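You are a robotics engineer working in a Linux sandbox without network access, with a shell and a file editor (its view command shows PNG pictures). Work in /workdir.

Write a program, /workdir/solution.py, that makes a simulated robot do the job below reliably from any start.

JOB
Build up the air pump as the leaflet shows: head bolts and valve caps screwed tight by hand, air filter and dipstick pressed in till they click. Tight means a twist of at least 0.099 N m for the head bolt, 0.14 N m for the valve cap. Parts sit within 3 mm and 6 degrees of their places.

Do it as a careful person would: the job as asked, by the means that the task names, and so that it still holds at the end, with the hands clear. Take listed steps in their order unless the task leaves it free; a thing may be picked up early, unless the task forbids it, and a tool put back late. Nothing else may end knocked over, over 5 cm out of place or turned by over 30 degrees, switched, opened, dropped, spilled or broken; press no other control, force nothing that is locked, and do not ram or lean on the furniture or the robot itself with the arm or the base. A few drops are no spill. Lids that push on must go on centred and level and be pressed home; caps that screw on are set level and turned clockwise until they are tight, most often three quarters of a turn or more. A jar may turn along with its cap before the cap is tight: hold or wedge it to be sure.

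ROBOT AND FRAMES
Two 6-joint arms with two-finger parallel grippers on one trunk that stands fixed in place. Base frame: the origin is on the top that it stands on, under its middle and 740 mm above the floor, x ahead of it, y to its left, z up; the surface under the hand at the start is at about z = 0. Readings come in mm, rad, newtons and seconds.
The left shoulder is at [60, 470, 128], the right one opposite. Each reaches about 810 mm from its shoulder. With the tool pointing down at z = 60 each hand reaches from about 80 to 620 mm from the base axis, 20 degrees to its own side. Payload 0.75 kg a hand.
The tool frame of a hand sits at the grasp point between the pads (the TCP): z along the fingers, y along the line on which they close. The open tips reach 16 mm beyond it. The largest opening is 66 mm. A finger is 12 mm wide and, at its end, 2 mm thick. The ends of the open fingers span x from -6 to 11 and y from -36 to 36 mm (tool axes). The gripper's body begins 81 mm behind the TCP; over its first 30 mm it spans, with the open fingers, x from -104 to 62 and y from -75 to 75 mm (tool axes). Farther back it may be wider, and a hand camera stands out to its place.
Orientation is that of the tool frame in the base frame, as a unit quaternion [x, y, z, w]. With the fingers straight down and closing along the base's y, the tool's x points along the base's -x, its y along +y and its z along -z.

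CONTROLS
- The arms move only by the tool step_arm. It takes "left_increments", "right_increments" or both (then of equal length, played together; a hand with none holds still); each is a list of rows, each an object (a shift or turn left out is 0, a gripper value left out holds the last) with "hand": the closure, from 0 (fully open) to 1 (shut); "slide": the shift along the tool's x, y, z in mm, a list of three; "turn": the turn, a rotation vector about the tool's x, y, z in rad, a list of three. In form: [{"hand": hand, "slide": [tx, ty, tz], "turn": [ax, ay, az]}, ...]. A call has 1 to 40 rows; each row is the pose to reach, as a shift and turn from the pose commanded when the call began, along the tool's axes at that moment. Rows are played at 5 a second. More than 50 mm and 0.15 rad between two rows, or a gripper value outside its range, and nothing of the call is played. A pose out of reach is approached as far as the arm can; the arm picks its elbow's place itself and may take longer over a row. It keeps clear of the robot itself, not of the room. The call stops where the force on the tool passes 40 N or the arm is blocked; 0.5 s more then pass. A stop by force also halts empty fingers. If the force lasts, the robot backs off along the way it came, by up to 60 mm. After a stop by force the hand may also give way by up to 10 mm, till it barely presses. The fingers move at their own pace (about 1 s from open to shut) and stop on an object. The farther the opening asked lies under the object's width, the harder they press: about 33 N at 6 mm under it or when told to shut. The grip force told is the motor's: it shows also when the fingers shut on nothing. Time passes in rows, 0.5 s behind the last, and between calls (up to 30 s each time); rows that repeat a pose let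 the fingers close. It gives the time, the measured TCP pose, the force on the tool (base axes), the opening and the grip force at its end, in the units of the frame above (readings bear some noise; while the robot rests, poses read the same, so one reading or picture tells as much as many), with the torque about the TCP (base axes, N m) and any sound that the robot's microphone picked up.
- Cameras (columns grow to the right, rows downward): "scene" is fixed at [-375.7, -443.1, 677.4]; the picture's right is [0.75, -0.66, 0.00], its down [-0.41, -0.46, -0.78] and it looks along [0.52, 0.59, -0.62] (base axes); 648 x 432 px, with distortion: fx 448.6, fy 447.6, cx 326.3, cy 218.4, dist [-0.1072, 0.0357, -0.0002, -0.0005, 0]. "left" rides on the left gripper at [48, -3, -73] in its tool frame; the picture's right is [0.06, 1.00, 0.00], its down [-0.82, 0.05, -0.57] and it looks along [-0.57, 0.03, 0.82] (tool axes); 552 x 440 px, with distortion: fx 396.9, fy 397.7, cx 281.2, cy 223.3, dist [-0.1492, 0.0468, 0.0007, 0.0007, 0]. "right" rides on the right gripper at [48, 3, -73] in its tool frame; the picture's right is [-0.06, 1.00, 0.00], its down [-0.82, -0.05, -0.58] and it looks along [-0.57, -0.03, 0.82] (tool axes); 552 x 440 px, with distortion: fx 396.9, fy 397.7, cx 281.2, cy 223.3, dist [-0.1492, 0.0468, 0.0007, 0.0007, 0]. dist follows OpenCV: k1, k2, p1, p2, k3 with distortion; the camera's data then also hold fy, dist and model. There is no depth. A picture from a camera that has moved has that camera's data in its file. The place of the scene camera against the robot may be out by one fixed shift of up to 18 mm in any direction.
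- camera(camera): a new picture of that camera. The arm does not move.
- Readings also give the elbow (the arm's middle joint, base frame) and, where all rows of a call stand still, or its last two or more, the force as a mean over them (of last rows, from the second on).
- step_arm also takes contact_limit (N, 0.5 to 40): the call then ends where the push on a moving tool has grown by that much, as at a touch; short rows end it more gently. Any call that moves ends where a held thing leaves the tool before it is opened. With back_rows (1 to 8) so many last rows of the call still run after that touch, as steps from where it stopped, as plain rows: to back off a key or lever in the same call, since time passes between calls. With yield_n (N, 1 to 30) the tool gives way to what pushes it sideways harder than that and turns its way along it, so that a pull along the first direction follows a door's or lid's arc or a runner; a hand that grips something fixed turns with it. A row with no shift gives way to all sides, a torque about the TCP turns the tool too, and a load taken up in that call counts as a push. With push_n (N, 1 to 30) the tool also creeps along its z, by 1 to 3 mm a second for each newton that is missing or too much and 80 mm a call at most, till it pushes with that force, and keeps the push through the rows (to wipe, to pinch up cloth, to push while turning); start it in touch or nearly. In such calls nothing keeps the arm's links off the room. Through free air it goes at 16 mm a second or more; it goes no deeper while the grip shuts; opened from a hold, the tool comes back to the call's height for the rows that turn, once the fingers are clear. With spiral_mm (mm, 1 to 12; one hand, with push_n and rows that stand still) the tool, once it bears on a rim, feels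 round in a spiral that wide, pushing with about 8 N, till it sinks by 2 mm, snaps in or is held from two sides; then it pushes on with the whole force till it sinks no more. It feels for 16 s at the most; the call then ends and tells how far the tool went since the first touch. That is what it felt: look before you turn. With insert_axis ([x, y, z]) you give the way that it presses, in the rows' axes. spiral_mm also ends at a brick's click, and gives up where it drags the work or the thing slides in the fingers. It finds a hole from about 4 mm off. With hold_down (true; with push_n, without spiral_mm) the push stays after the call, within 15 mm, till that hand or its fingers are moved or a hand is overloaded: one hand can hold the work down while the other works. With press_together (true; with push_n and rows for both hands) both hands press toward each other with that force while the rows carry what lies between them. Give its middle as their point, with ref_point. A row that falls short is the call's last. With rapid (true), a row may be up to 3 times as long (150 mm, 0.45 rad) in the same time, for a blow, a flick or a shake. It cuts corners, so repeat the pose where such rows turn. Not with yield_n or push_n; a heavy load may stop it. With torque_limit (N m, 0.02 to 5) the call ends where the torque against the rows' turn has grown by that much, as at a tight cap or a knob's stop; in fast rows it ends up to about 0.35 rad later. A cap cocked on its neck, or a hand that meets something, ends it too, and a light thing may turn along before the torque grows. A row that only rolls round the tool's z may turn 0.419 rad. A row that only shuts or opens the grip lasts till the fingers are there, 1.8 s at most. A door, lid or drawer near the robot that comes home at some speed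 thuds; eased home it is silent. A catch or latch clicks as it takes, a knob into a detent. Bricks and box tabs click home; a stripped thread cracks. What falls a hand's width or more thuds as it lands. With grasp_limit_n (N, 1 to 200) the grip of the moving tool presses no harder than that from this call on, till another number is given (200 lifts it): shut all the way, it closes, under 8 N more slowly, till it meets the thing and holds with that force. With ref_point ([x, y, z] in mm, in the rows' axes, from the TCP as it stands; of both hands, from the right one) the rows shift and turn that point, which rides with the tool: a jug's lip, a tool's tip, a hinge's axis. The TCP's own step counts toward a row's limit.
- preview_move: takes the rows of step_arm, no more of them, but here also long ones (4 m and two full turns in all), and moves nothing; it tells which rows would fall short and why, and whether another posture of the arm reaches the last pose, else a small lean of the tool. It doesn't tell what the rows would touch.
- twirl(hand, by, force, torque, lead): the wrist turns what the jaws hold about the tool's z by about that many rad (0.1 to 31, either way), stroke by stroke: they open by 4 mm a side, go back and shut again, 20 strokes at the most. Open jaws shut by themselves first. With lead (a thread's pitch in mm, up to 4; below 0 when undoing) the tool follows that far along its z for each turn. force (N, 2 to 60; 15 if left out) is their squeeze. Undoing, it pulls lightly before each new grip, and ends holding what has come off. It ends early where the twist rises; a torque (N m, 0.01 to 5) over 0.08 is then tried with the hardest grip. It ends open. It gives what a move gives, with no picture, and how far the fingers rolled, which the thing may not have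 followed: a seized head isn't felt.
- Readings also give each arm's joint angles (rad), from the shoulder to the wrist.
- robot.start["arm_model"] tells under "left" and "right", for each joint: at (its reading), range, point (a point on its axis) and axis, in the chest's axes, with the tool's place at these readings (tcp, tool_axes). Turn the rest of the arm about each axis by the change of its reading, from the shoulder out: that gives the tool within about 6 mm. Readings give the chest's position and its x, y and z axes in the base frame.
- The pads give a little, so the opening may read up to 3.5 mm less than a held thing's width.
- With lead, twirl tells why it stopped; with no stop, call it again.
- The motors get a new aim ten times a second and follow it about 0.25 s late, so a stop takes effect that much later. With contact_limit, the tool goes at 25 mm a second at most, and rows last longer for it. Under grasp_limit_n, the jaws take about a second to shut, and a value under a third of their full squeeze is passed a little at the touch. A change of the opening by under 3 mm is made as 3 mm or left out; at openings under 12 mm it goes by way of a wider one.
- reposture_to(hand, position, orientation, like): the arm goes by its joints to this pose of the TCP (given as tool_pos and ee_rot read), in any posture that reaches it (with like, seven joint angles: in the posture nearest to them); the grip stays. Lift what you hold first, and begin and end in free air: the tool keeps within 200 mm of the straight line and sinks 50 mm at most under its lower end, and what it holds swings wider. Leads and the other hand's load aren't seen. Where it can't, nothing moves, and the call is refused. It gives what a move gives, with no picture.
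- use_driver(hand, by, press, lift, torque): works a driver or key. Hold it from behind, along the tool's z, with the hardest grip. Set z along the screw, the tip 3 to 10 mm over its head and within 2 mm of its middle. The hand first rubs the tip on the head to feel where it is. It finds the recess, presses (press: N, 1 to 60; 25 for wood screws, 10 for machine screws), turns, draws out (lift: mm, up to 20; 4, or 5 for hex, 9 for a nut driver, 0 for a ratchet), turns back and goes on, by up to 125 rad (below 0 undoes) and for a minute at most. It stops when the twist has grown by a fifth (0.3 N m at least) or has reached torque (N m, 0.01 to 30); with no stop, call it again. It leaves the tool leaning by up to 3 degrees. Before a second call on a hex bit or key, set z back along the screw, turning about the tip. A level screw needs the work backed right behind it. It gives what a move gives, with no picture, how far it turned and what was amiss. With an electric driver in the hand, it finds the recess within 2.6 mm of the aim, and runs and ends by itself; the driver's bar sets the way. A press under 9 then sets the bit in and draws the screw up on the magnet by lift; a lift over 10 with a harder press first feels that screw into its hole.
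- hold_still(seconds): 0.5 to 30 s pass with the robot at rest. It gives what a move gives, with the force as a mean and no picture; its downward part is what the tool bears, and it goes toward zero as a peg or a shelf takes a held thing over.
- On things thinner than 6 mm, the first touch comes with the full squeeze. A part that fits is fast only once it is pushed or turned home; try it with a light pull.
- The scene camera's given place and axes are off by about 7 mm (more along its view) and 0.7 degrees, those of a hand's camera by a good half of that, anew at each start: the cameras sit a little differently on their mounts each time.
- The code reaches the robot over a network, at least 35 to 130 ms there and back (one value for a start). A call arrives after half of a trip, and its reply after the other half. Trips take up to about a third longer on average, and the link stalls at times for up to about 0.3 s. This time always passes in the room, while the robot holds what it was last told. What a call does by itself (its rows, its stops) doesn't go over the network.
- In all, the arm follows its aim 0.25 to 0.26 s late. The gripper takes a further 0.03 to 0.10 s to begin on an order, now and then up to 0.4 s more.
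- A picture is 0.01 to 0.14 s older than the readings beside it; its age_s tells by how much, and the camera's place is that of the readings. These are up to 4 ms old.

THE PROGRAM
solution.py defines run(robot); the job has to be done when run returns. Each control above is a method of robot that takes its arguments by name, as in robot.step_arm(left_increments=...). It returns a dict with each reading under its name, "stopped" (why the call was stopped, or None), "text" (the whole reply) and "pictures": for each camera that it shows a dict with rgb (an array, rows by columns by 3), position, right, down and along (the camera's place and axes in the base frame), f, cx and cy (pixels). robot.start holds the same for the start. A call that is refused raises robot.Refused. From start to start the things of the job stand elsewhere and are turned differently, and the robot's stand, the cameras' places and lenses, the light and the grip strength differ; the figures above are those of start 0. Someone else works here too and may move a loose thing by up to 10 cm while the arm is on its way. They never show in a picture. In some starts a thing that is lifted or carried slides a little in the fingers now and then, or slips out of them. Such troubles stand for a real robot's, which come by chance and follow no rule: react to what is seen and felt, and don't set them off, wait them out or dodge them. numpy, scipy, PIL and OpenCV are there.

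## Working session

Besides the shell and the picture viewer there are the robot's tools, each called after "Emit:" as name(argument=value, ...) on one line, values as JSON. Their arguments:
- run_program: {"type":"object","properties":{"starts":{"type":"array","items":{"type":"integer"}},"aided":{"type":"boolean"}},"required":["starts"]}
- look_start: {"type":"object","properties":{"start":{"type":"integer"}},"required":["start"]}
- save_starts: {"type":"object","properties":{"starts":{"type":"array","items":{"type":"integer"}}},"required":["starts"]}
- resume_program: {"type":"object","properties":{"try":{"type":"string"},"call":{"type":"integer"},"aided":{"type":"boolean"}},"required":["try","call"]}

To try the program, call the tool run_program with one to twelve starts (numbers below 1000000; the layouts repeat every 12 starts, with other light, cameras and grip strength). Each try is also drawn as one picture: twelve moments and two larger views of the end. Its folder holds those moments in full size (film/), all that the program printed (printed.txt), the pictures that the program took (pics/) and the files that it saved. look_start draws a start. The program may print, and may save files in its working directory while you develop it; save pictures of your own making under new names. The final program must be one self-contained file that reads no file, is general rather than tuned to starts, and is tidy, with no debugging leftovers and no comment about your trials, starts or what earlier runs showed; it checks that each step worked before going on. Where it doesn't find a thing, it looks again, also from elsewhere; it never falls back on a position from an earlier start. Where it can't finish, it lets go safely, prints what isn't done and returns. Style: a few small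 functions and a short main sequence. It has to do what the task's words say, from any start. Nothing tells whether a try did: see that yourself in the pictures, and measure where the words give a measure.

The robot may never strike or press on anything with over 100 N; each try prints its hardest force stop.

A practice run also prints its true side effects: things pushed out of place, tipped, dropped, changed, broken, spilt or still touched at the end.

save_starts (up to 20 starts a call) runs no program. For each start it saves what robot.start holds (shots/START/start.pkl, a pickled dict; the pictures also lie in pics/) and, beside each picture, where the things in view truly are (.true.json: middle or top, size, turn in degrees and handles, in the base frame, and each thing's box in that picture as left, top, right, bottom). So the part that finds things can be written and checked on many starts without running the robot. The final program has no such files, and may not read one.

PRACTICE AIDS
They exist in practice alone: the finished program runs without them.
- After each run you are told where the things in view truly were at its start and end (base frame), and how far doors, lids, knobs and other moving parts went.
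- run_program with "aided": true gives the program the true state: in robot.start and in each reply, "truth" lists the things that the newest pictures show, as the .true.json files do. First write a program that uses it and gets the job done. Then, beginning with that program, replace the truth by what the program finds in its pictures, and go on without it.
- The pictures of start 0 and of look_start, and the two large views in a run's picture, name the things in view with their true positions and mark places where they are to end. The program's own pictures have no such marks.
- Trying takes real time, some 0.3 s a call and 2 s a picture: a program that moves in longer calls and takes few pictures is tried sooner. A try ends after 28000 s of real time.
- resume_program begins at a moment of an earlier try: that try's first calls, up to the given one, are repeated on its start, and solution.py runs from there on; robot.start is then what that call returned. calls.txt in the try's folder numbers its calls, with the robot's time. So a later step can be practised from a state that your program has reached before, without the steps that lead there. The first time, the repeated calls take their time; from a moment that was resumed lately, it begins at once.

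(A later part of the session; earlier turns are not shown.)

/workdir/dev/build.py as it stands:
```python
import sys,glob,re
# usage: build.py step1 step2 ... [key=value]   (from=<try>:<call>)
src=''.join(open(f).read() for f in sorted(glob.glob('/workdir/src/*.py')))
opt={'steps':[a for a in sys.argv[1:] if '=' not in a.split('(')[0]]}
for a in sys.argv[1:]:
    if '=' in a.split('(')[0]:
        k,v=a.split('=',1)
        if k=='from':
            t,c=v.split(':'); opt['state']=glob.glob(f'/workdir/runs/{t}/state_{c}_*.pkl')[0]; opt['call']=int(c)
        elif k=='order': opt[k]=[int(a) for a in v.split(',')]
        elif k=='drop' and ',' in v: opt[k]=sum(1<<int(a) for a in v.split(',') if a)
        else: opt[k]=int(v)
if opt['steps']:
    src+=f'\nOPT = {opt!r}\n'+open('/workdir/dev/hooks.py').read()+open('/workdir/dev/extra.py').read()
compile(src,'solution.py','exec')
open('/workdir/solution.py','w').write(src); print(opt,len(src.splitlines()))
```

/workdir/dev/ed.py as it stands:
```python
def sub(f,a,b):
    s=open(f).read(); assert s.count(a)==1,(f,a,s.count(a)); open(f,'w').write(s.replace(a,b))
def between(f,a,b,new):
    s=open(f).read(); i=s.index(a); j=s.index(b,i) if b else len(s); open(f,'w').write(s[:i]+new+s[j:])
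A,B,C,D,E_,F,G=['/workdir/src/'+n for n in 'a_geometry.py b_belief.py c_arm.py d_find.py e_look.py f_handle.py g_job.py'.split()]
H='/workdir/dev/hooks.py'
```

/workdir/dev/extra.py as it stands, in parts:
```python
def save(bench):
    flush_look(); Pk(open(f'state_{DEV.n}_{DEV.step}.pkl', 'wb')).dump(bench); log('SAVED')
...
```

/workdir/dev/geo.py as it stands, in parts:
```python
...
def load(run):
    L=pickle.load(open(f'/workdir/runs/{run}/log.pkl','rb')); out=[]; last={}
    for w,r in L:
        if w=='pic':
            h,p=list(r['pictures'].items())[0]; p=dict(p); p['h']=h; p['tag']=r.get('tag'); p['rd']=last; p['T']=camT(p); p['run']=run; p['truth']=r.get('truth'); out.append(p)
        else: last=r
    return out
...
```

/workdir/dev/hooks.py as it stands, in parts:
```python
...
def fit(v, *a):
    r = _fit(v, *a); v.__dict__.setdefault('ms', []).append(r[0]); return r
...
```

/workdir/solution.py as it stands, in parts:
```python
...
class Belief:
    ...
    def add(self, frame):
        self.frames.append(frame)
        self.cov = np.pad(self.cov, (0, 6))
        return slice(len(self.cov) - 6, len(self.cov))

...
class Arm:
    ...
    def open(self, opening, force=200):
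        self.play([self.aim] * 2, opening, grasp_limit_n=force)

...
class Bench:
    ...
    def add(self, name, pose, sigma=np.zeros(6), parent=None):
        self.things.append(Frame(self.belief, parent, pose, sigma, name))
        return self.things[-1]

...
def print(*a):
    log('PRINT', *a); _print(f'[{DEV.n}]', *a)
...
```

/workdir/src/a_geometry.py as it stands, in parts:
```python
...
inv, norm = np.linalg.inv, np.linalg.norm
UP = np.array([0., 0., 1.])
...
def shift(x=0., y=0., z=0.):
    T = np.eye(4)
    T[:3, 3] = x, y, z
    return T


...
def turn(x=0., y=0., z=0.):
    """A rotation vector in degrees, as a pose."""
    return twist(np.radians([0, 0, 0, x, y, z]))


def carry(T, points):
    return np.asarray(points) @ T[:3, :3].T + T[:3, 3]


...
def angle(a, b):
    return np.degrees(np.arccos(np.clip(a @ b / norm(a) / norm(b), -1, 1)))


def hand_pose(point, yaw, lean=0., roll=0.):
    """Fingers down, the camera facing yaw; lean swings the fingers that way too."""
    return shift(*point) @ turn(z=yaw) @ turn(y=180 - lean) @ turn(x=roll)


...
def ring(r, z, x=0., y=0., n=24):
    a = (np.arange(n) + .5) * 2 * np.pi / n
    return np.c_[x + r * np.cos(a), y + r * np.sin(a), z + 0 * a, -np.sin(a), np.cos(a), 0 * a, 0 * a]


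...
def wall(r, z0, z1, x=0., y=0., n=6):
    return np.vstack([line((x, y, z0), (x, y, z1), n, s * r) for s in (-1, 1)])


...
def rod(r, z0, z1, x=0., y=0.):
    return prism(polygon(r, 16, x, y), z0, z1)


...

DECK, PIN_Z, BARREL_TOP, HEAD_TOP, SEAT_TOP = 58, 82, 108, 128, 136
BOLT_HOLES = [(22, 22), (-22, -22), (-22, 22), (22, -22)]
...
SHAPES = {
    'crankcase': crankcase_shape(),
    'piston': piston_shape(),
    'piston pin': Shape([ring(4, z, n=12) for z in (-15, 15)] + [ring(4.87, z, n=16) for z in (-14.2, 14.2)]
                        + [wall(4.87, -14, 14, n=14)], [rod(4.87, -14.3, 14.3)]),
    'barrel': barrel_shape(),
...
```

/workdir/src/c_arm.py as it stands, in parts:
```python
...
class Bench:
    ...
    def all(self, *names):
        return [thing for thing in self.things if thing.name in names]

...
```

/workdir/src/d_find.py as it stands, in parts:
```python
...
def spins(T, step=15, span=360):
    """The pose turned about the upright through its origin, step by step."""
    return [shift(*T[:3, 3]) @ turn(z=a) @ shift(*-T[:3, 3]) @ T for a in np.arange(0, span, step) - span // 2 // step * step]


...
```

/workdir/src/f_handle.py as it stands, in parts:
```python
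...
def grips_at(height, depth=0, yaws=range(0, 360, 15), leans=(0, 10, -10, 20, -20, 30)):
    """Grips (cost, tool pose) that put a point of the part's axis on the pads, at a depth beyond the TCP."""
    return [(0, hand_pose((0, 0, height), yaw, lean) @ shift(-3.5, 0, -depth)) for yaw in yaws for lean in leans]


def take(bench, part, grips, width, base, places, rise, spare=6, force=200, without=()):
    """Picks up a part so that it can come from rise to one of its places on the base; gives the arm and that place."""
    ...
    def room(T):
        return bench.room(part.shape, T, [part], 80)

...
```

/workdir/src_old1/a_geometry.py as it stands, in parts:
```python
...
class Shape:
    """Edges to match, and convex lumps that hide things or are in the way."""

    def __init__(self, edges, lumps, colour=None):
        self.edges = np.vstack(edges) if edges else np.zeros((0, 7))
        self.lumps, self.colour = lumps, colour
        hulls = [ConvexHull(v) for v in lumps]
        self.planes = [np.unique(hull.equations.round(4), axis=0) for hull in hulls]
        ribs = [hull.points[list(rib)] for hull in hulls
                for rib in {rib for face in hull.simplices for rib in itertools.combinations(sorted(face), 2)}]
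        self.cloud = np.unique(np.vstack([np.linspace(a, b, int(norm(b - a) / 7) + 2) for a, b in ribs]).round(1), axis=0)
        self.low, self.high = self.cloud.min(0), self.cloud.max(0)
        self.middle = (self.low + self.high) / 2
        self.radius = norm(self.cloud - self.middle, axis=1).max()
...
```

```bash
cd /workdir; python3 dev/build.py; python3 - <<'EOF'
import ast,re,collections
s=open('/workdir/solution.py').read(); t=ast.parse(s)
words=collections.Counter(re.findall(r'[A-Za-z_][A-Za-z_0-9]*',s))
names=set()
for n in ast.walk(t):
    if isinstance(n,(ast.FunctionDef,ast.ClassDef)): names.add(n.name)
    if isinstance(n,ast.Name) and isinstance(n.ctx,ast.Store): names.add(n.id)
    if isinstance(n,ast.Attribute) and isinstance(n.ctx,ast.Store): names.add(n.attr)
    if isinstance(n,ast.arg): names.add(n.arg)
print([n for n in names if words[n]<2])
print(max(len(l) for l in s.splitlines()), sum(len(l)>125 for l in s.splitlines()))
EOF
grep -n "roll=\|, roll\|hand_pose(.*,.*,.*,.*,.*)" solution.py | head; python3 -m pyflakes solution.py 2>&1 | head
```

```text
{'steps': []} 1754
['__doc__', 'run', 'HEAD_TOP']
133 8
68:def hand_pose(point, yaw, lean=0., roll=0.):
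668:        T = hand_pose((0, 0, 0), yaw, lean)
743:        waist, roll = joints.rest[::5] + joints.axes[::5, 2] * np.radians(self.swing(T) - self.swing(joints.end))
744:        q = joints.inverse(inv(self.base.pose) @ T, np.array([waist, .3, 1.2, 0, 1.6, roll]))
1244:    return [(0, hand_pose((0, 0, height), yaw, lean) @ shift(-3.5, 0, -depth)) for yaw in yaws for lean in leans]
1411:        return hand_pose(carry(part.pose, (0, 0, height + above)), arm.swing(part.pose)[0] + 155) @ shift(along)
1500:            return hand_pose(carry(rest, (0, 0, kind.waist)), facing, leaning) @ shift(-3.5, 0, kind.reach - 16)
1578:    grips = [(abs(lean - 30) / 2, inv(way) @ hand_pose((0, -9.5, z), 90, lean) @ shift(1.3, 0, -16))
1593:        return pump.pose @ hand_pose((0, y, PIN_Z - 2), 90, 45) @ shift(1.3, 0, -16)
python3.13: No module named pyflakes
```

```bash
cd /workdir; python3 - <<'EOF'
exec(open('/workdir/dev/ed.py').read())
sub(A, 'def hand_pose(point, yaw, lean=0., roll=0.):', 'def hand_pose(point, yaw, lean=0.):')
sub(A, ' @ turn(y=180 - lean) @ turn(x=roll)', ' @ turn(y=180 - lean)')
sub(A, 'DECK, PIN_Z, BARREL_TOP, HEAD_TOP, SEAT_TOP = 58, 82, 108, 128, 136', 'DECK, PIN_Z, BARREL_TOP, SEAT_TOP = 58, 82, 108, 136')
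EOF
python3 dev/build.py; awk 'length>125{print FILENAME": "FNR": "$0}' src/*.py
```

```text
{'steps': []} 1754
src/a_geometry.py: 118:     """Edges to match, convex lumps that hide things or are in the way, and edges that mark its turn or show from aside only."""
src/a_geometry.py: 121:         self.edges, self.marks, self.flank = (np.vstack([np.zeros((0, 7)), *some]) for some in ([*edges, *marks], marks, flank))
src/a_geometry.py: 255:     'valve spring': Shape([ring(7.25, 15), ring(5.4, 15), ring(7.25, .2), ring(5.4, 0), wall(7.1, 0, 14)], [rod(7.25, 0, 14.5)]),
src/d_find.py: 7:     return [shift(*T[:3, 3]) @ turn(z=a) @ shift(*-T[:3, 3]) @ T for a in np.arange(0, span, step) - span // 2 // step * step]
src/d_find.py: 120:     return -100 < x < 330 and abs(y) < 450 and bench.room(SHAPES[name], T, bench.all('rack', 'stand', 'cradle', 'unseen'), 0) > -3
src/e_look.py: 172:         verdicts.append((sum((match - .35) * count for match, _, count in fits), sum(fit[0] for fit in fits) / max(len(fits), 2), T))
src/f_handle.py: 152:             verdict = norm(carry(part.local - wanted, part.shape.middle)) < play and angle(part.local[:3, 2], wanted[:3, 2]) < 4
src/g_job.py: 70:     arm, place = take(bench, barrel, grips_at(46, yaws=range(0, 360, 90)), 58, bench.pump, spins(shift(z=DECK), 180), 90 * UP)
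```

```bash
cd /workdir; python3 - <<'EOF'
exec(open('/workdir/dev/ed.py').read())
sub(A, '''    """Edges to match, convex lumps that hide things or are in the way, and edges that mark its turn or show from aside only."""
''', '''    """Edges to match, and convex lumps that hide things or are in the way.

    Marks are the edges that tell how it is turned; those of the flank show from aside only.
    """
''')
sub(A, '''        self.edges, self.marks, self.flank = (np.vstack([np.zeros((0, 7)), *some]) for some in ([*edges, *marks], marks, flank))
''', '''        self.edges, self.marks, self.flank = (np.vstack([np.zeros((0, 7)), *some])
                                              for some in ([*edges, *marks], marks, flank))
''')
sub(A, '''ring(5.4, 0), wall(7.1, 0, 14)], [rod(7.25, 0, 14.5)]),''', '''ring(5.4, 0), wall(7.1, 0, 14)],
                          [rod(7.25, 0, 14.5)]),''')
sub(D, '''    return [shift(*T[:3, 3]) @ turn(z=a) @ shift(*-T[:3, 3]) @ T for a in np.arange(0, span, step) - span // 2 // step * step]
''', '''    angles = np.arange(0, span, step) - span // 2 // step * step
    return [shift(*T[:3, 3]) @ turn(z=a) @ shift(*-T[:3, 3]) @ T for a in angles]
''')
sub(D, '''    return -100 < x < 330 and abs(y) < 450 and bench.room(SHAPES[name], T, bench.all('rack', 'stand', 'cradle', 'unseen'), 0) > -3
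''', '''    no_bar = bench.all('rack', 'stand', 'cradle', 'unseen')
    return -100 < x < 330 and abs(y) < 450 and bench.room(SHAPES[name], T, no_bar, 0) > -3
''')
sub(E_, '''        verdicts.append((sum((match - .35) * count for match, _, count in fits), sum(fit[0] for fit in fits) / max(len(fits), 2), T))
''', '''        evidence = sum((match - .35) * count for match, _, count in fits)
        verdicts.append((evidence, sum(fit[0] for fit in fits) / max(len(fits), 2), T))
''')
sub(F, '''            verdict = norm(carry(part.local - wanted, part.shape.middle)) < play and angle(part.local[:3, 2], wanted[:3, 2]) < 4
''', '''            miss = norm(carry(part.local - wanted, part.shape.middle))
            verdict = miss < play and angle(part.local[:3, 2], wanted[:3, 2]) < 4
''')
sub(G, '''    arm, place = take(bench, barrel, grips_at(46, yaws=range(0, 360, 90)), 58, bench.pump, spins(shift(z=DECK), 180), 90 * UP)
''', '''    grips = grips_at(46, yaws=range(0, 360, 90))
    arm, place = take(bench, barrel, grips, 58, bench.pump, spins(shift(z=DECK), 180), 90 * UP)
''')
EOF
python3 dev/build.py; cp -r src src_old9; python3 -c "import solution"
```

```text
{'steps': []} 1764
```

Emit:
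run_program(starts=[60,61,62,63,64,65,66,67,68,69,70,71])

```text
start 60: the program ran to its end; ended at 2359 s after 1879 calls; force stops 0; side effects: none; picture: runs/057_start60/film.png
truly, at the start (base frame, mm): piston middle [0.0, 104.0, 17.0], turned -96.0 degrees; piston pin middle [25.0, -100.0, 21.0], turned 1.0 degrees; cylinder barrel middle [24.0, 270.0, 28.0], turned -77.0 degrees; cylinder head middle [148.0, 226.0, 14.0], turned -98.0 degrees; brass valve middle [27.0, -173.0, 7.0], turned -67.0 degrees; valve spring middle [75.0, -56.0, 8.0], turned -68.0 degrees; brass valve middle [103.0, -141.0, 7.0], turned -115.0 degrees; valve spring middle [48.0, -248.0, 8.0], turned -115.0 degrees; head bolt middle [210.0, -131.0, 57.0], turned -90.0 degrees; head bolt middle [210.0, -167.0, 57.0], turned -90.0 degrees; head bolt middle [210.0, -203.0, 57.0], turned -90.0 degrees; head bolt middle [210.0, -239.0, 57.0], turned -90.0 degrees; valve cap middle [244.0, -33.0, 11.0], turned -55.0 degrees; valve cap middle [120.0, -198.0, 11.0], turned -68.0 degrees; air filter middle [220.0, 336.0, 50.0], turned -90.0 degrees; dipstick middle [220.0, 274.0, 26.0], turned -90.0 degrees
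truly, at the end (base frame, mm): cylinder barrel middle [153.0, 53.0, 86.0], turned -93.0 degrees; cylinder head middle [153.0, 53.0, 122.0], turned -93.0 degrees; head bolt middle [132.0, 76.0, 98.0], turned 86.0 degrees; head bolt middle [130.0, 32.0, 98.0], turned -69.0 degrees; head bolt middle [174.0, 31.0, 98.0], turned -127.0 degrees; valve cap middle [150.0, 6.0, 140.0], turned -76.0 degrees; valve cap middle [155.0, 101.0, 140.0], turned -61.0 degrees; air filter middle [153.0, 53.0, 148.0], turned -137.0 degrees; dipstick middle [106.0, 55.0, 34.0], turned -41.0 degrees; silicone spray can middle [543.0, 495.0, 100.0], turned -84.0 degrees; leaflet middle [430.0, 133.0, 133.0], turned -85.0 degrees; wood block middle [542.0, -428.0, 20.0], turned -87.0 degrees; grease tin middle [545.0, -300.0, 30.0], turned -85.0 degrees; crankcase middle [145.0, 54.0, 46.0], turned -92.0 degrees; carton middle [543.0, 613.0, 20.0], turned -87.0 degrees
fit_valve: the valve is not where it was
The pump is built up.

start 61: the program ran to its end; ended at 2421 s after 1998 calls; force stops 0; side effects: none; picture: runs/057_start61/film.png
truly, at the start (base frame, mm): piston middle [42.0, 112.0, 17.0], turned -60.0 degrees; piston pin middle [25.0, -100.0, 21.0], turned 1.0 degrees; cylinder barrel middle [12.0, 293.0, 28.0], turned -80.0 degrees; cylinder head middle [134.0, 206.0, 14.0], turned -96.0 degrees; brass valve middle [138.0, -248.0, 7.0], turned -97.0 degrees; valve spring middle [145.0, -107.0, 8.0], turned -125.0 degrees; brass valve middle [-7.0, -262.0, 7.0], turned -84.0 degrees; valve spring middle [-9.0, -183.0, 8.0], turned -92.0 degrees; head bolt middle [210.0, -131.0, 57.0], turned -90.0 degrees; head bolt middle [210.0, -167.0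, 57.0], turned -90.0 degrees; head bolt middle [210.0, -203.0, 57.0], turned -90.0 degrees; head bolt middle [210.0, -239.0, 57.0], turned -90.0 degrees; valve cap middle [98.0, -99.0, 11.0], turned -107.0 degrees; valve cap middle [245.0, -46.0, 11.0], turned -88.0 degrees; air filter middle [220.0, 336.0, 50.0], turned -90.0 degrees; dipstick middle [220.0, 274.0, 26.0], turned -90.0 degrees
truly, at the end (base frame, mm): cylinder barrel middle [152.0, 51.0, 86.0], turned -91.0 degrees; cylinder head middle [152.0, 51.0, 122.0], turned -91.0 degrees; head bolt middle [175.0, 73.0, 98.0], turned 88.0 degrees; head bolt middle [174.0, 29.0, 98.0], turned -89.0 degrees; head bolt middle [131.0, 74.0, 98.0], turned -179.0 degrees; head bolt middle [130.0, 30.0, 98.0], turned -111.0 degrees; valve cap middle [153.0, 99.0, 140.0], turned -111.0 degrees; valve cap middle [151.0, 3.0, 140.0], turned -80.0 degrees; air filter middle [152.0, 51.0, 148.0], turned -136.0 degrees; dipstick middle [105.0, 52.0, 34.0], turned -42.0 degrees; silicone spray can middle [543.0, 495.0, 100.0], turned -84.0 degrees; wood block middle [542.0, -428.0, 20.0], turned -87.0 degrees; grease tin middle [545.0, -300.0, 30.0], turned -85.0 degrees; crankcase middle [144.0, 52.0, 46.0], turned -91.0 degrees; carton middle [543.0, 613.0, 20.0], turned -87.0 degrees
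fit_valve: the valve is not where it was
set_cap: the valve cap does not sit right
The pump is built up.

start 62: the program ran to its end; ended at 2385 s after 1893 calls; force stops 0; side effects: none; picture: runs/057_start62/film.png
truly, at the start (base frame, mm): piston middle [-1.0, 138.0, 17.0], turned -125.0 degrees; piston pin middle [25.0, -100.0, 21.0], turned 1.0 degrees; cylinder barrel middle [15.0, 258.0, 28.0], turned -60.0 degrees; cylinder head middle [123.0, 240.0, 14.0], turned -83.0 degrees; brass valve middle [-12.0, -78.0, 7.0], turned -104.0 degrees; valve spring middle [16.0, -180.0, 8.0], turned -72.0 degrees; brass valve middle [94.0, -87.0, 7.0], turned -104.0 degrees; valve spring middle [-29.0, -154.0, 8.0], turned -87.0 degrees; head bolt middle [210.0, -131.0, 57.0], turned -90.0 degrees; head bolt middle [210.0, -167.0, 57.0], turned -90.0 degrees; head bolt middle [210.0, -203.0, 57.0], turned -90.0 degrees; head bolt middle [210.0, -239.0, 57.0], turned -90.0 degrees; valve cap middle [164.0, -50.0, 11.0], turned -107.0 degrees; valve cap middle [141.0, -201.0, 11.0], turned -111.0 degrees; air filter middle [220.0, 336.0, 50.0], turned -90.0 degrees; dipstick middle [220.0, 274.0, 26.0], turned -90.0 degrees
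truly, at the end (base frame, mm): cylinder barrel middle [154.0, 51.0, 86.0], turned -91.0 degrees; cylinder head middle [154.0, 51.0, 122.0], turned -92.0 degrees; head bolt middle [176.0, 29.0, 98.0], turned -74.0 degrees; head bolt middle [133.0, 74.0, 98.0], turned -89.0 degrees; head bolt middle [132.0, 30.0, 98.0], turned -53.0 degrees; valve cap middle [155.0, 99.0, 140.0], turned -105.0 degrees; valve cap middle [153.0, 3.0, 140.0], turned -103.0 degrees; air filter middle [154.0, 51.0, 148.0], turned -136.0 degrees; dipstick middle [107.0, 52.0, 34.0], turned -42.0 degrees; silicone spray can middle [543.0, 495.0, 100.0], turned -84.0 degrees; wood block middle [542.0, -428.0, 20.0], turned -87.0 degrees; grease tin middle [545.0, -300.0, 30.0], turned -85.0 degrees; crankcase middle [146.0, 52.0, 46.0], turned -91.0 degrees; carton middle [543.0, 613.0, 20.0], turned -87.0 degrees
The pump is built up.

start 63: the program ran to its end; ended at 2694 s after 2125 calls; force stops 0; side effects: none; picture: runs/057_start63/film.png
truly, at the start (base frame, mm): piston middle [12.0, 99.0, 17.0], turned -102.0 degrees; piston pin middle [25.0, -100.0, 21.0], turned 1.0 degrees; cylinder barrel middle [12.0, 280.0, 28.0], turned -105.0 degrees; cylinder head middle [133.0, 206.0, 14.0], turned -83.0 degrees; brass valve middle [-15.0, -128.0, 7.0], turned -74.0 degrees; valve spring middle [25.0, -186.0, 8.0], turned -105.0 degrees; brass valve middle [126.0, -284.0, 7.0], turned -114.0 degrees; valve spring middle [92.0, -97.0, 8.0], turned -107.0 degrees; head bolt middle [210.0, -131.0, 57.0], turned -90.0 degrees; head bolt middle [210.0, -167.0, 57.0], turned -90.0 degrees; head bolt middle [210.0, -203.0, 57.0], turned -90.0 degrees; head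 bolt middle [210.0, -239.0, 57.0], turned -90.0 degrees; valve cap middle [246.0, -27.0, 11.0], turned -97.0 degrees; valve cap middle [156.0, -151.0, 11.0], turned -87.0 degrees; air filter middle [220.0, 336.0, 50.0], turned -90.0 degrees; dipstick middle [220.0, 274.0, 26.0], turned -90.0 degrees
truly, at the end (base frame, mm): cylinder barrel middle [156.0, 51.0, 86.0], turned -90.0 degrees; cylinder head middle [156.0, 51.0, 122.0], turned -90.0 degrees; head bolt middle [134.0, 29.0, 98.0], turned -37.0 degrees; head bolt middle [134.0, 73.0, 98.0], turned 85.0 degrees; head bolt middle [178.0, 29.0, 98.0], turned -111.0 degrees; valve cap middle [156.0, 3.0, 140.0], turned -119.0 degrees; valve cap middle [157.0, 99.0, 140.0], turned -61.0 degrees; air filter middle [156.0, 51.0, 148.0], turned -129.0 degrees; dipstick middle [109.0, 51.0, 34.0], turned -30.0 degrees; silicone spray can middle [543.0, 495.0, 100.0], turned -84.0 degrees; wood block middle [542.0, -428.0, 20.0], turned -87.0 degrees; grease tin middle [545.0, -300.0, 30.0], turned -85.0 degrees; crankcase middle [148.0, 51.0, 46.0], turned -90.0 degrees; carton middle [543.0, 613.0, 20.0], turned -87.0 degrees
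set_bolt: the head bolt does not go in
set_bolt: the head bolt is not where it was
The pump is built up.

start 64: the program ran to its end; ended at 2372 s after 1932 calls; force stops 0; side effects: none; picture: runs/057_start64/film.png
truly, at the start (base frame, mm): piston middle [13.0, 221.0, 17.0], turned -71.0 degrees; piston pin middle [25.0, -100.0, 21.0], turned 1.0 degrees; cylinder barrel middle [25.0, 309.0, 28.0], turned -107.0 degrees; cylinder head middle [109.0, 264.0, 14.0], turned -91.0 degrees; brass valve middle [-17.0, -173.0, 7.0], turned -64.0 degrees; valve spring middle [-36.0, -74.0, 8.0], turned -71.0 degrees; brass valve middle [127.0, -260.0, 7.0], turned -71.0 degrees; valve spring middle [31.0, -226.0, 8.0], turned -65.0 degrees; head bolt middle [210.0, -131.0, 57.0], turned -90.0 degrees; head bolt middle [210.0, -167.0, 57.0], turned -90.0 degrees; head bolt middle [210.0, -203.0, 57.0], turned -90.0 degrees; head bolt middle [210.0, -239.0, 57.0], turned -90.0 degrees; valve cap middle [203.0, -52.0, 11.0], turned -75.0 degrees; valve cap middle [147.0, -129.0, 11.0], turned -100.0 degrees; air filter middle [220.0, 336.0, 50.0], turned -90.0 degrees; dipstick middle [220.0, 274.0, 26.0], turned -90.0 degrees
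truly, at the end (base frame, mm): cylinder barrel middle [155.0, 51.0, 86.0], turned -92.0 degrees; cylinder head middle [155.0, 51.0, 122.0], turned -92.0 degrees; head bolt middle [133.0, 29.0, 98.0], turned -42.0 degrees; head bolt middle [177.0, 28.0, 98.0], turned -88.0 degrees; head bolt middle [134.0, 73.0, 98.0], turned 89.0 degrees; valve cap middle [154.0, 3.0, 140.0], turned 26.0 degrees; valve cap middle [157.0, 99.0, 140.0], turned -90.0 degrees; air filter middle [155.0, 51.0, 148.0], turned -137.0 degrees; dipstick middle [109.0, 52.0, 34.0], turned -43.0 degrees; silicone spray can middle [543.0, 495.0, 100.0], turned -84.0 degrees; wood block middle [542.0, -428.0, 20.0], turned -87.0 degrees; grease tin middle [545.0, -300.0, 30.0], turned -85.0 degrees; crankcase middle [148.0, 52.0, 46.0], turned -92.0 degrees; carton middle [543.0, 613.0, 20.0], turned -87.0 degrees
fit_spring: the valve spring lay awkwardly
The pump is built up.

start 65: the program ran to its end; ended at 2242 s after 1810 calls; force stops 0; side effects: none; picture: runs/057_start65/film.png
truly, at the start (base frame, mm): piston middle [35.0, 173.0, 17.0], turned -91.0 degrees; piston pin middle [25.0, -100.0, 21.0], turned 1.0 degrees; cylinder barrel middle [12.0, 263.0, 28.0], turned -75.0 degrees; cylinder head middle [118.0, 221.0, 14.0], turned -95.0 degrees; brass valve middle [-49.0, -113.0, 7.0], turned -124.0 degrees; valve spring middle [27.0, -192.0, 8.0], turned -75.0 degrees; brass valve middle [104.0, -244.0, 7.0], turned -72.0 degrees; valve spring middle [137.0, -281.0, 8.0], turned -103.0 degrees; head bolt middle [210.0, -131.0, 57.0], turned -90.0 degrees; head bolt middle [210.0, -167.0, 57.0], turned -90.0 degrees; head bolt middle [210.0, -203.0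, 57.0], turned -90.0 degrees; head bolt middle [210.0, -239.0, 57.0], turned -90.0 degrees; valve cap middle [255.0, -46.0, 11.0], turned -115.0 degrees; valve cap middle [152.0, -86.0, 11.0], turned -98.0 degrees; air filter middle [220.0, 336.0, 50.0], turned -90.0 degrees; dipstick middle [220.0, 274.0, 26.0], turned -90.0 degrees
truly, at the end (base frame, mm): cylinder barrel middle [155.0, 51.0, 86.0], turned -91.0 degrees; cylinder head middle [155.0, 51.0, 122.0], turned -91.0 degrees; head bolt middle [178.0, 72.0, 98.0], turned 132.0 degrees; head bolt middle [134.0, 73.0, 98.0], turned 88.0 degrees; head bolt middle [177.0, 28.0, 98.0], turned -88.0 degrees; head bolt middle [133.0, 29.0, 98.0], turned -50.0 degrees; valve cap middle [154.0, 3.0, 140.0], turned -93.0 degrees; valve cap middle [156.0, 99.0, 140.0], turned -89.0 degrees; air filter middle [155.0, 51.0, 148.0], turned -136.0 degrees; dipstick middle [108.0, 51.0, 35.0], turned -42.0 degrees; silicone spray can middle [543.0, 495.0, 100.0], turned -84.0 degrees; wood block middle [542.0, -428.0, 20.0], turned -87.0 degrees; grease tin middle [545.0, -300.0, 30.0], turned -85.0 degrees; leaflet middle [446.0, 98.0, 133.0], turned -85.0 degrees; crankcase middle [147.0, 51.0, 46.0], turned -91.0 degrees; carton middle [543.0, 613.0, 20.0], turned -87.0 degrees
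The pump is built up.

start 66: the program ran to its end; ended at 2213 s after 1783 calls; force stops 0; side effects: none; picture: runs/057_start66/film.png
truly, at the start (base frame, mm): piston middle [25.0, 89.0, 17.0], turned -109.0 degrees; piston pin middle [25.0, -100.0, 21.0], turned 1.0 degrees; cylinder barrel middle [-28.0, 274.0, 28.0], turned -83.0 degrees; cylinder head middle [146.0, 224.0, 14.0], turned -96.0 degrees; brass valve middle [55.0, -139.0, 7.0], turned -101.0 degrees; valve spring middle [69.0, -100.0, 8.0], turned -118.0 degrees; brass valve middle [131.0, -248.0, 7.0], turned -123.0 degrees; valve spring middle [-39.0, -188.0, 8.0], turned -107.0 degrees; head bolt middle [210.0, -131.0, 57.0], turned -90.0 degrees; head bolt middle [210.0, -167.0, 57.0], turned -90.0 degrees; head bolt middle [210.0, -203.0, 57.0], turned -90.0 degrees; head bolt middle [210.0, -239.0, 57.0], turned -90.0 degrees; valve cap middle [112.0, -103.0, 11.0], turned -95.0 degrees; valve cap middle [107.0, -192.0, 11.0], turned -102.0 degrees; air filter middle [220.0, 336.0, 50.0], turned -90.0 degrees; dipstick middle [220.0, 274.0, 26.0], turned -90.0 degrees
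truly, at the end (base frame, mm): cylinder barrel middle [154.0, 51.0, 86.0], turned -90.0 degrees; cylinder head middle [154.0, 51.0, 122.0], turned -90.0 degrees; head bolt middle [132.0, 74.0, 98.0], turned 86.0 degrees; head bolt middle [176.0, 29.0, 98.0], turned -72.0 degrees; head bolt middle [132.0, 30.0, 98.0], turned -50.0 degrees; valve cap middle [154.0, 99.0, 140.0], turned -89.0 degrees; valve cap middle [154.0, 3.0, 140.0], turned -93.0 degrees; air filter middle [154.0, 51.0, 148.0], turned -135.0 degrees; dipstick middle [107.0, 52.0, 34.0], turned -41.0 degrees; silicone spray can middle [543.0, 495.0, 100.0], turned -84.0 degrees; wood block middle [542.0, -428.0, 20.0], turned -87.0 degrees; grease tin middle [545.0, -300.0, 30.0], turned -85.0 degrees; crankcase middle [146.0, 52.0, 46.0], turned -90.0 degrees; carton middle [543.0, 613.0, 20.0], turned -87.0 degrees
The pump is built up.

start 67: the program ran to its end; ended at 2472 s after 1949 calls; force stops 0; side effects: none; picture: runs/057_start67/film.png
truly, at the start (base frame, mm): piston middle [35.0, 137.0, 17.0], turned -90.0 degrees; piston pin middle [25.0, -100.0, 21.0], turned 1.0 degrees; cylinder barrel middle [18.0, 247.0, 28.0], turned -91.0 degrees; cylinder head middle [148.0, 238.0, 14.0], turned -94.0 degrees; brass valve middle [8.0, -162.0, 7.0], turned -101.0 degrees; valve spring middle [32.0, -210.0, 8.0], turned -92.0 degrees; brass valve middle [108.0, -304.0, 7.0], turned -124.0 degrees; valve spring middle [-12.0, -234.0, 8.0], turned -93.0 degrees; head bolt middle [210.0, -131.0, 57.0], turned -90.0 degrees; head bolt middle [210.0, -167.0, 57.0], turned -90.0 degrees; head bolt middle [210.0, -203.0, 57.0], turned -90.0 degrees; head bolt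 middle [210.0, -239.0, 57.0], turned -90.0 degrees; valve cap middle [154.0, -67.0, 11.0], turned -52.0 degrees; valve cap middle [139.0, -161.0, 11.0], turned -78.0 degrees; air filter middle [220.0, 336.0, 50.0], turned -90.0 degrees; dipstick middle [220.0, 274.0, 26.0], turned -90.0 degrees
truly, at the end (base frame, mm): cylinder barrel middle [156.0, 50.0, 86.0], turned -90.0 degrees; cylinder head middle [157.0, 50.0, 122.0], turned -90.0 degrees; head bolt middle [134.0, 28.0, 98.0], turned -38.0 degrees; head bolt middle [134.0, 72.0, 98.0], turned 101.0 degrees; head bolt middle [178.0, 28.0, 98.0], turned -73.0 degrees; valve cap middle [156.0, 98.0, 140.0], turned -44.0 degrees; valve cap middle [157.0, 2.0, 140.0], turned -68.0 degrees; air filter middle [157.0, 50.0, 148.0], turned -135.0 degrees; dipstick middle [109.0, 50.0, 34.0], turned -38.0 degrees; silicone spray can middle [543.0, 495.0, 100.0], turned -84.0 degrees; wood block middle [542.0, -428.0, 20.0], turned -87.0 degrees; grease tin middle [545.0, -300.0, 30.0], turned -85.0 degrees; crankcase middle [148.0, 50.0, 46.0], turned -90.0 degrees; leaflet middle [382.0, 19.0, 133.0], turned -79.0 degrees; carton middle [543.0, 613.0, 20.0], turned -87.0 degrees
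fit_barrel: the barrel's dowels do not show
fit_barrel: the barrel is not where it was
The pump is built up.

start 68: the program ran to its end; ended at 2675 s after 2124 calls; force stops 0; side effects: none; picture: runs/057_start68/film.png
truly, at the start (base frame, mm): piston middle [43.0, 136.0, 17.0], turned -105.0 degrees; piston pin middle [25.0, -100.0, 21.0], turned 1.0 degrees; cylinder barrel middle [42.0, 276.0, 28.0], turned -84.0 degrees; cylinder head middle [137.0, 233.0, 14.0], turned -94.0 degrees; brass valve middle [-37.0, -109.0, 7.0], turned -93.0 degrees; valve spring middle [88.0, -169.0, 8.0], turned -88.0 degrees; brass valve middle [8.0, -152.0, 7.0], turned -118.0 degrees; valve spring middle [45.0, -237.0, 8.0], turned -61.0 degrees; head bolt middle [210.0, -131.0, 57.0], turned -90.0 degrees; head bolt middle [210.0, -167.0, 57.0], turned -90.0 degrees; head bolt middle [210.0, -203.0, 57.0], turned -90.0 degrees; head bolt middle [210.0, -239.0, 57.0], turned -90.0 degrees; valve cap middle [123.0, -127.0, 11.0], turned -74.0 degrees; valve cap middle [116.0, -221.0, 11.0], turned -91.0 degrees; air filter middle [220.0, 336.0, 50.0], turned -90.0 degrees; dipstick middle [220.0, 274.0, 26.0], turned -90.0 degrees
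truly, at the end (base frame, mm): cylinder barrel middle [155.0, 51.0, 86.0], turned -90.0 degrees; cylinder head middle [154.0, 51.0, 122.0], turned -89.0 degrees; head bolt middle [177.0, 29.0, 98.0], turned 32.0 degrees; head bolt middle [133.0, 29.0, 98.0], turned -52.0 degrees; head bolt middle [133.0, 73.0, 98.0], turned 88.0 degrees; valve cap middle [155.0, 3.0, 140.0], turned -66.0 degrees; valve cap middle [154.0, 99.0, 140.0], turned -85.0 degrees; air filter middle [154.0, 51.0, 148.0], turned -134.0 degrees; dipstick middle [108.0, 51.0, 34.0], turned -40.0 degrees; silicone spray can middle [543.0, 495.0, 100.0], turned -84.0 degrees; leaflet middle [395.0, 103.0, 133.0], turned -96.0 degrees; wood block middle [542.0, -428.0, 20.0], turned -87.0 degrees; grease tin middle [545.0, -300.0, 30.0], turned -85.0 degrees; crankcase middle [147.0, 51.0, 46.0], turned -89.0 degrees; carton middle [543.0, 613.0, 20.0], turned -87.0 degrees
set_bolt: the head bolt does not go in
set_bolt: the head bolt is not where it was
The pump is built up.

start 69: the program ran to its end; ended at 2340 s after 1845 calls; force stops 0; side effects: none; picture: runs/057_start69/film.png
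truly, at the start (base frame, mm): piston middle [17.0, 156.0, 17.0], turned -62.0 degrees; piston pin middle [25.0, -100.0, 21.0], turned 1.0 degrees; cylinder barrel middle [33.0, 245.0, 28.0], turned -95.0 degrees; cylinder head middle [123.0, 259.0, 14.0], turned -85.0 degrees; brass valve middle [103.0, -210.0, 7.0], turned -86.0 degrees; valve spring middle [83.0, -144.0, 8.0], turned -106.0 degrees; brass valve middle [123.0, -302.0, 7.0], turned -87.0 degrees; valve spring middle [17.0, -227.0, 8.0], turned -83.0 degrees; head bolt middle [210.0, -131.0, 57.0], turned -90.0 degrees; head bolt middle [210.0, -167.0, 57.0], turned -90.0 degrees; head bolt middle [210.0, -203.0, 57.0], turned -90.0 degrees; head bolt middle [210.0, -239.0, 57.0], turned -90.0 degrees; valve cap middle [168.0, -50.0, 11.0], turned -102.0 degrees; valve cap middle [75.0, -84.0, 11.0], turned -106.0 degrees; air filter middle [220.0, 336.0, 50.0], turned -90.0 degrees; dipstick middle [220.0, 274.0, 26.0], turned -90.0 degrees
truly, at the end (base frame, mm): cylinder barrel middle [154.0, 51.0, 86.0], turned -91.0 degrees; cylinder head middle [155.0, 51.0, 122.0], turned -91.0 degrees; head bolt middle [132.0, 29.0, 98.0], turned -29.0 degrees; head bolt middle [133.0, 73.0, 98.0], turned 73.0 degrees; head bolt middle [176.0, 29.0, 98.0], turned -88.0 degrees; valve cap middle [154.0, 3.0, 140.0], turned -106.0 degrees; valve cap middle [155.0, 99.0, 140.0], turned -115.0 degrees; air filter middle [155.0, 51.0, 148.0], turned -136.0 degrees; dipstick middle [108.0, 52.0, 34.0], turned -41.0 degrees; silicone spray can middle [543.0, 495.0, 100.0], turned -84.0 degrees; wood block middle [542.0, -428.0, 20.0], turned -87.0 degrees; grease tin middle [545.0, -300.0, 30.0], turned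 -85.0 degrees; crankcase middle [147.0, 52.0, 46.0], turned -90.0 degrees; carton middle [543.0, 613.0, 20.0], turned -87.0 degrees
The pump is built up.

start 70: the program ran to its end; ended at 3017 s after 2386 calls; force stops 4, the hardest at 43 N; side effects: none; picture: runs/057_start70/film.png
truly, at the start (base frame, mm): piston middle [17.0, 200.0, 17.0], turned -59.0 degrees; piston pin middle [25.0, -100.0, 21.0], turned 1.0 degrees; cylinder barrel middle [12.0, 298.0, 28.0], turned -59.0 degrees; cylinder head middle [123.0, 209.0, 14.0], turned -96.0 degrees; brass valve middle [62.0, -54.0, 7.0], turned -82.0 degrees; valve spring middle [-20.0, -118.0, 8.0], turned -128.0 degrees; brass valve middle [134.0, -251.0, 7.0], turned -102.0 degrees; valve spring middle [34.0, -253.0, 8.0], turned -94.0 degrees; head bolt middle [210.0, -131.0, 57.0], turned -90.0 degrees; head bolt middle [210.0, -167.0, 57.0], turned -90.0 degrees; head bolt middle [210.0, -203.0, 57.0], turned -90.0 degrees; head bolt middle [210.0, -239.0, 57.0], turned -90.0 degrees; valve cap middle [91.0, -112.0, 11.0], turned -90.0 degrees; valve cap middle [144.0, -117.0, 11.0], turned -68.0 degrees; air filter middle [220.0, 336.0, 50.0], turned -90.0 degrees; dipstick middle [220.0, 274.0, 26.0], turned -90.0 degrees
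truly, at the end (base frame, mm): cylinder barrel middle [156.0, 49.0, 86.0], turned -90.0 degrees; cylinder head middle [155.0, 49.0, 122.0], turned -90.0 degrees; head bolt middle [134.0, 27.0, 98.0], turned -28.0 degrees; head bolt middle [178.0, 27.0, 98.0], turned -87.0 degrees; head bolt middle [134.0, 71.0, 98.0], turned -154.0 degrees; valve cap middle [156.0, 97.0, 140.0], turned -83.0 degrees; valve cap middle [155.0, 1.0, 140.0], turned -48.0 degrees; air filter middle [155.0, 49.0, 148.0], turned -135.0 degrees; dipstick middle [109.0, 50.0, 34.0], turned 6.0 degrees; silicone spray can middle [543.0, 495.0, 100.0], turned -84.0 degrees; wood block middle [542.0, -428.0, 20.0], turned -87.0 degrees; grease tin middle [545.0, -300.0, 30.0], turned -85.0 degrees; leaflet middle [426.0, 76.0, 133.0], turned -89.0 degrees; crankcase middle [148.0, 50.0, 46.0], turned -90.0 degrees; carton middle [543.0, 613.0, 20.0], turned -87.0 degrees
fit_dipstick: the dipstick does not click in
fit_dipstick: the dipstick does not click in
fit_dipstick: the dipstick does not click in
fit_dipstick: the dipstick does not click in
The pump is built up.

start 71: the program ran to its end; ended at 2317 s after 1904 calls; force stops 0; side effects: none; picture: runs/057_start71/film.png
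truly, at the start (base frame, mm): piston middle [24.0, 106.0, 17.0], turned -114.0 degrees; piston pin middle [25.0, -200.0, 21.0], turned 1.0 degrees; cylinder barrel middle [125.0, 235.0, 28.0], turned -61.0 degrees; cylinder head middle [132.0, 112.0, 14.0], turned -98.0 degrees; brass valve middle [-6.0, -265.0, 7.0], turned -57.0 degrees; valve spring middle [-51.0, -257.0, 8.0], turned -102.0 degrees; brass valve middle [56.0, -235.0, 7.0], turned -114.0 degrees; valve spring middle [12.0, -342.0, 8.0], turned -73.0 degrees; head bolt middle [210.0, -231.0, 57.0], turned -90.0 degrees; head bolt middle [210.0, -267.0, 57.0], turned -90.0 degrees; head bolt middle [210.0, -303.0, 57.0], turned -90.0 degrees; head bolt middle [210.0, -339.0, 57.0], turned -90.0 degrees; valve cap middle [119.0, -204.0, 11.0], turned -81.0 degrees; valve cap middle [145.0, -288.0, 11.0], turned -89.0 degrees; air filter middle [220.0, 236.0, 50.0], turned -90.0 degrees; dipstick middle [220.0, 174.0, 26.0], turned -90.0 degrees
truly, at the end (base frame, mm): cylinder barrel middle [151.0, -65.0, 86.0], turned -91.0 degrees; cylinder head middle [151.0, -65.0, 122.0], turned -91.0 degrees; head bolt middle [130.0, -43.0, 98.0], turned -114.0 degrees; head bolt middle [129.0, -87.0, 98.0], turned -39.0 degrees; head bolt middle [174.0, -44.0, 98.0], turned -54.0 degrees; valve cap middle [152.0, -17.0, 140.0], turned -101.0 degrees; valve cap middle [150.0, -113.0, 140.0], turned -46.0 degrees; air filter middle [151.0, -65.0, 148.0], turned -124.0 degrees; dipstick middle [105.0, -64.0, 34.0], turned -47.0 degrees; silicone spray can middle [543.0, 395.0, 100.0], turned -84.0 degrees; grease tin middle [545.0, -400.0, 30.0], turned -85.0 degrees; carton middle [543.0, 513.0, 20.0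], turned -87.0 degrees; wood block middle [542.0, -528.0, 20.0], turned -87.0 degrees; crankcase middle [144.0, -64.0, 46.0], turned -91.0 degrees; leaflet middle [396.0, -30.0, 133.0], turned -102.0 degrees
start_pin: the piston pin does not sit right
The pump is built up.
```

```bash
cd /workdir; cp solution.py solution_plain_057.py; ls runs/057_start60 runs/057_start60/film; ls runs/057_start60/pics | wc -l; ls runs/057_start60/pics | tail -5; head -5 runs/057_start60/calls.txt; tail -3 runs/057_start60/calls.txt | cut -c1-300
```

```text
runs/057_start60:
calls.txt
film
film.png
pics
printed.txt
solution.py

runs/057_start60/film:
00_0s.png
01_53s.png
02_111s.png
03_233s.png
04_359s.png
05_549s.png
06_809s.png
07_998s.png
08_1230s.png
09_1598s.png
10_1963s.png
11_2359s.png
500
982_left.png
985_left.json
985_left.png
996_left.json
996_left.png
1 0.8 s preview_move
2 5.3 s step_arm
3 5.4 s preview_move
4 7.6 s step_arm
5 7.6 s camera
1877 2351.7 s preview_move
1878 2356.7 s step_arm
1879 2358.9 s step_arm
```

View /workdir/runs/057_start60/film.png

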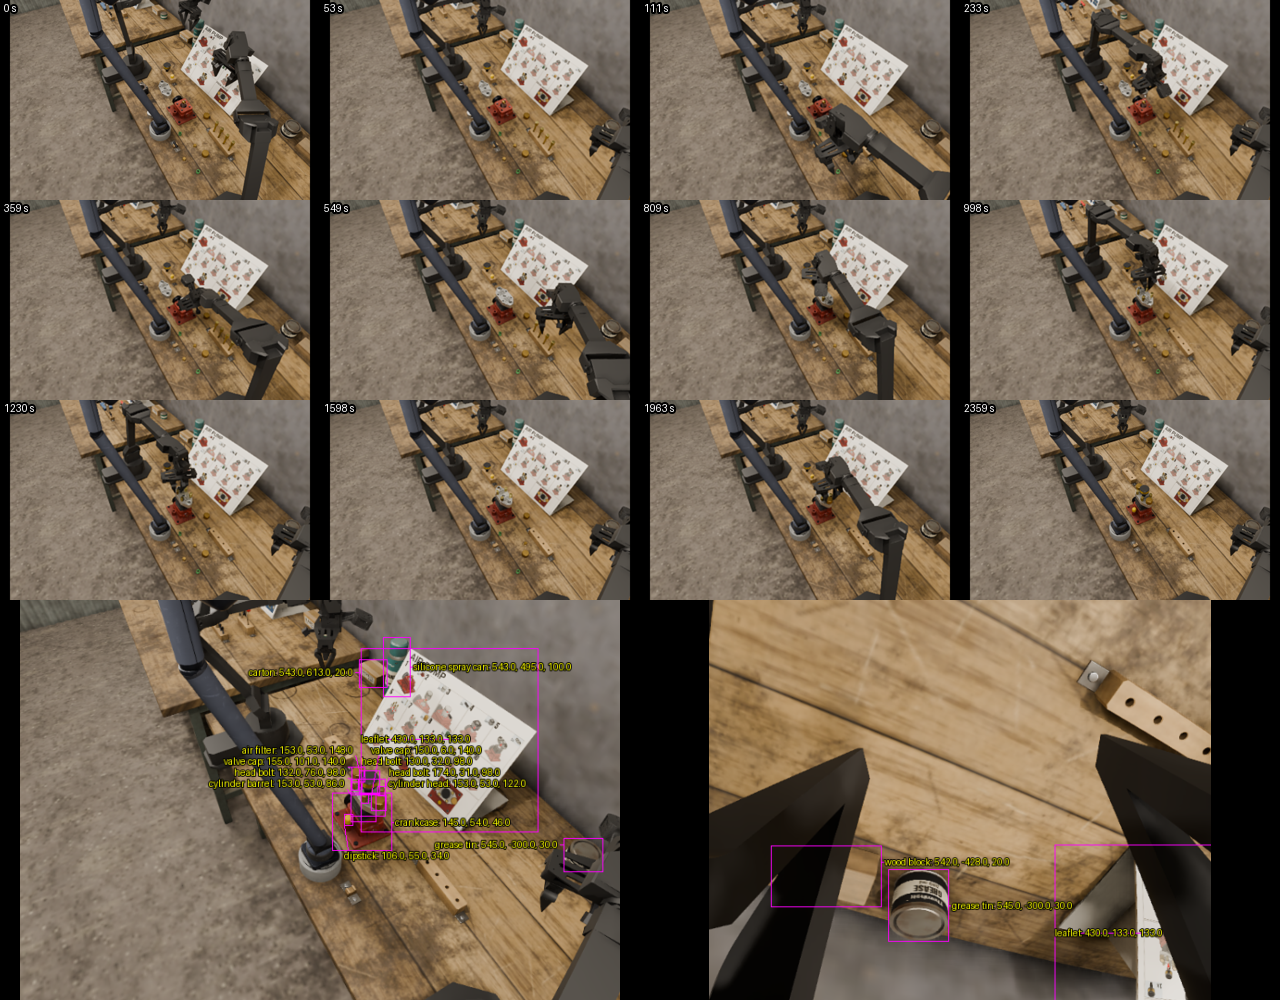

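```bash
cd /workdir; cat runs/057_start60/pics/982_left.json | head -c 700; echo; cat > dev/audit.py <<'EOF'
import sys, glob, json, os, numpy as np, cv2
from PIL import Image
prefix, starts = sys.argv[1], sys.argv[2:]
rows = []
for st in starts:
    run = f'/workdir/runs/{prefix}_start{st}'
    pump = np.array([155., 50.]) if int(st) % 12 != 11 else np.array([152., -63.])
    pics = []
    for f in glob.glob(run + '/pics/*_left.json') + glob.glob(run + '/pics/*_right.json'):
        d = json.load(open(f)); n = int(os.path.basename(f).split('_')[0]); side = f[:-5].split('_')[-1]
        R = np.c_[d['right'], d['down'], d['along']]; p = np.array(d['position'])
        s = 1 if side == 'left' else -1
        M = np.c_[[.06 * s, 1, 0], [-.82, .05 * s, -.57], [-.57, .03 * s, .82]]
        tcp = p - R @ M.T @ np.array([48, -3 * s, -73])
        pics.append(dict(n=n, f=f[:-5] + '.png', R=R, p=p, tcp=tcp, d=d, side=side))
    pics.sort(key=lambda q: q['n'])
    def crop(q, point, half_mm, size=170):
        c = q['R'].T @ (point - q['p']); u = c[:2] / c[2] * q['d']['f'] + (q['d']['cx'], q['d']['cy']); h = half_mm / c[2] * q['d']['f']
        im = np.array(Image.open(q['f']).convert('RGB').transform((size, size), Image.EXTENT, (u[0] - h, u[1] - h, u[0] + h, u[1] + h), Image.BICUBIC))
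        cv2.putText(im, f"{st}:{q['n']}", (2, 12), 0, .42, (0, 255, 255), 1); return im
    pin = [q for q in pics if q['side'] == 'right' and q['R'][1, 2] > .75 and np.linalg.norm(q['p'] - (*pump, 82)) < 175][-1]
    row, groups, last = [crop(pin, np.r_[pump + (0, -15), 82], 32)], [], None
    for q in pics:
        k = next((k for k in (1, -1) if np.linalg.norm(q['tcp'][:2] - pump - (0, 48 * k)) < 17 and 125 < q['tcp'][2] < 200), None)
        if k and k == last: groups[-1].append((k, q))
        elif k: groups.append([(k, q)])
        last = k
    groups = [g for g in groups if len(g) >= 4]
    for g in groups[:4]: row.append(crop(g[-1][1], np.r_[pump + (0, 48 * g[-1][0]), 134], 24))
    later = [q for q in pics if q['n'] > groups[3][-1][1]['n'] and np.linalg.norm(q['tcp'][:2] - pump) < 70 and q['tcp'][2] > 150]
    capv = [g for g in groups[4:]]
    row.append(crop(groups[1][0][1], np.r_[pump, 140], 50))
    filt = [q for q in later if np.linalg.norm(q['tcp'][:2] - pump) < 17 and q['n'] > groups[-1][-1][1]['n']]
    row.append(crop(filt[-1], np.r_[pump, 140], 70))
    rows.append(np.hstack(row))
Image.fromarray(np.vstack(rows)).save('/workdir/v/s.png')
EOF
python3 dev/audit.py 057 60 61 62 63 64 65
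```

```text
{"position": [117.6, -13.6, 253.6], "right": [-0.9684, 0.2451, -0.0456], "down": [0.1711, 0.7864, 0.5936], "along": [0.1814, 0.567, -0.8035], "f": 396.9, "cx": 281.2, "cy": 223.3, "fy": 397.7, "dist": [-0.1492, 0.0468, 0.0007, 0.0007, 0], "model": "radial", "age_s": 0.024}
```

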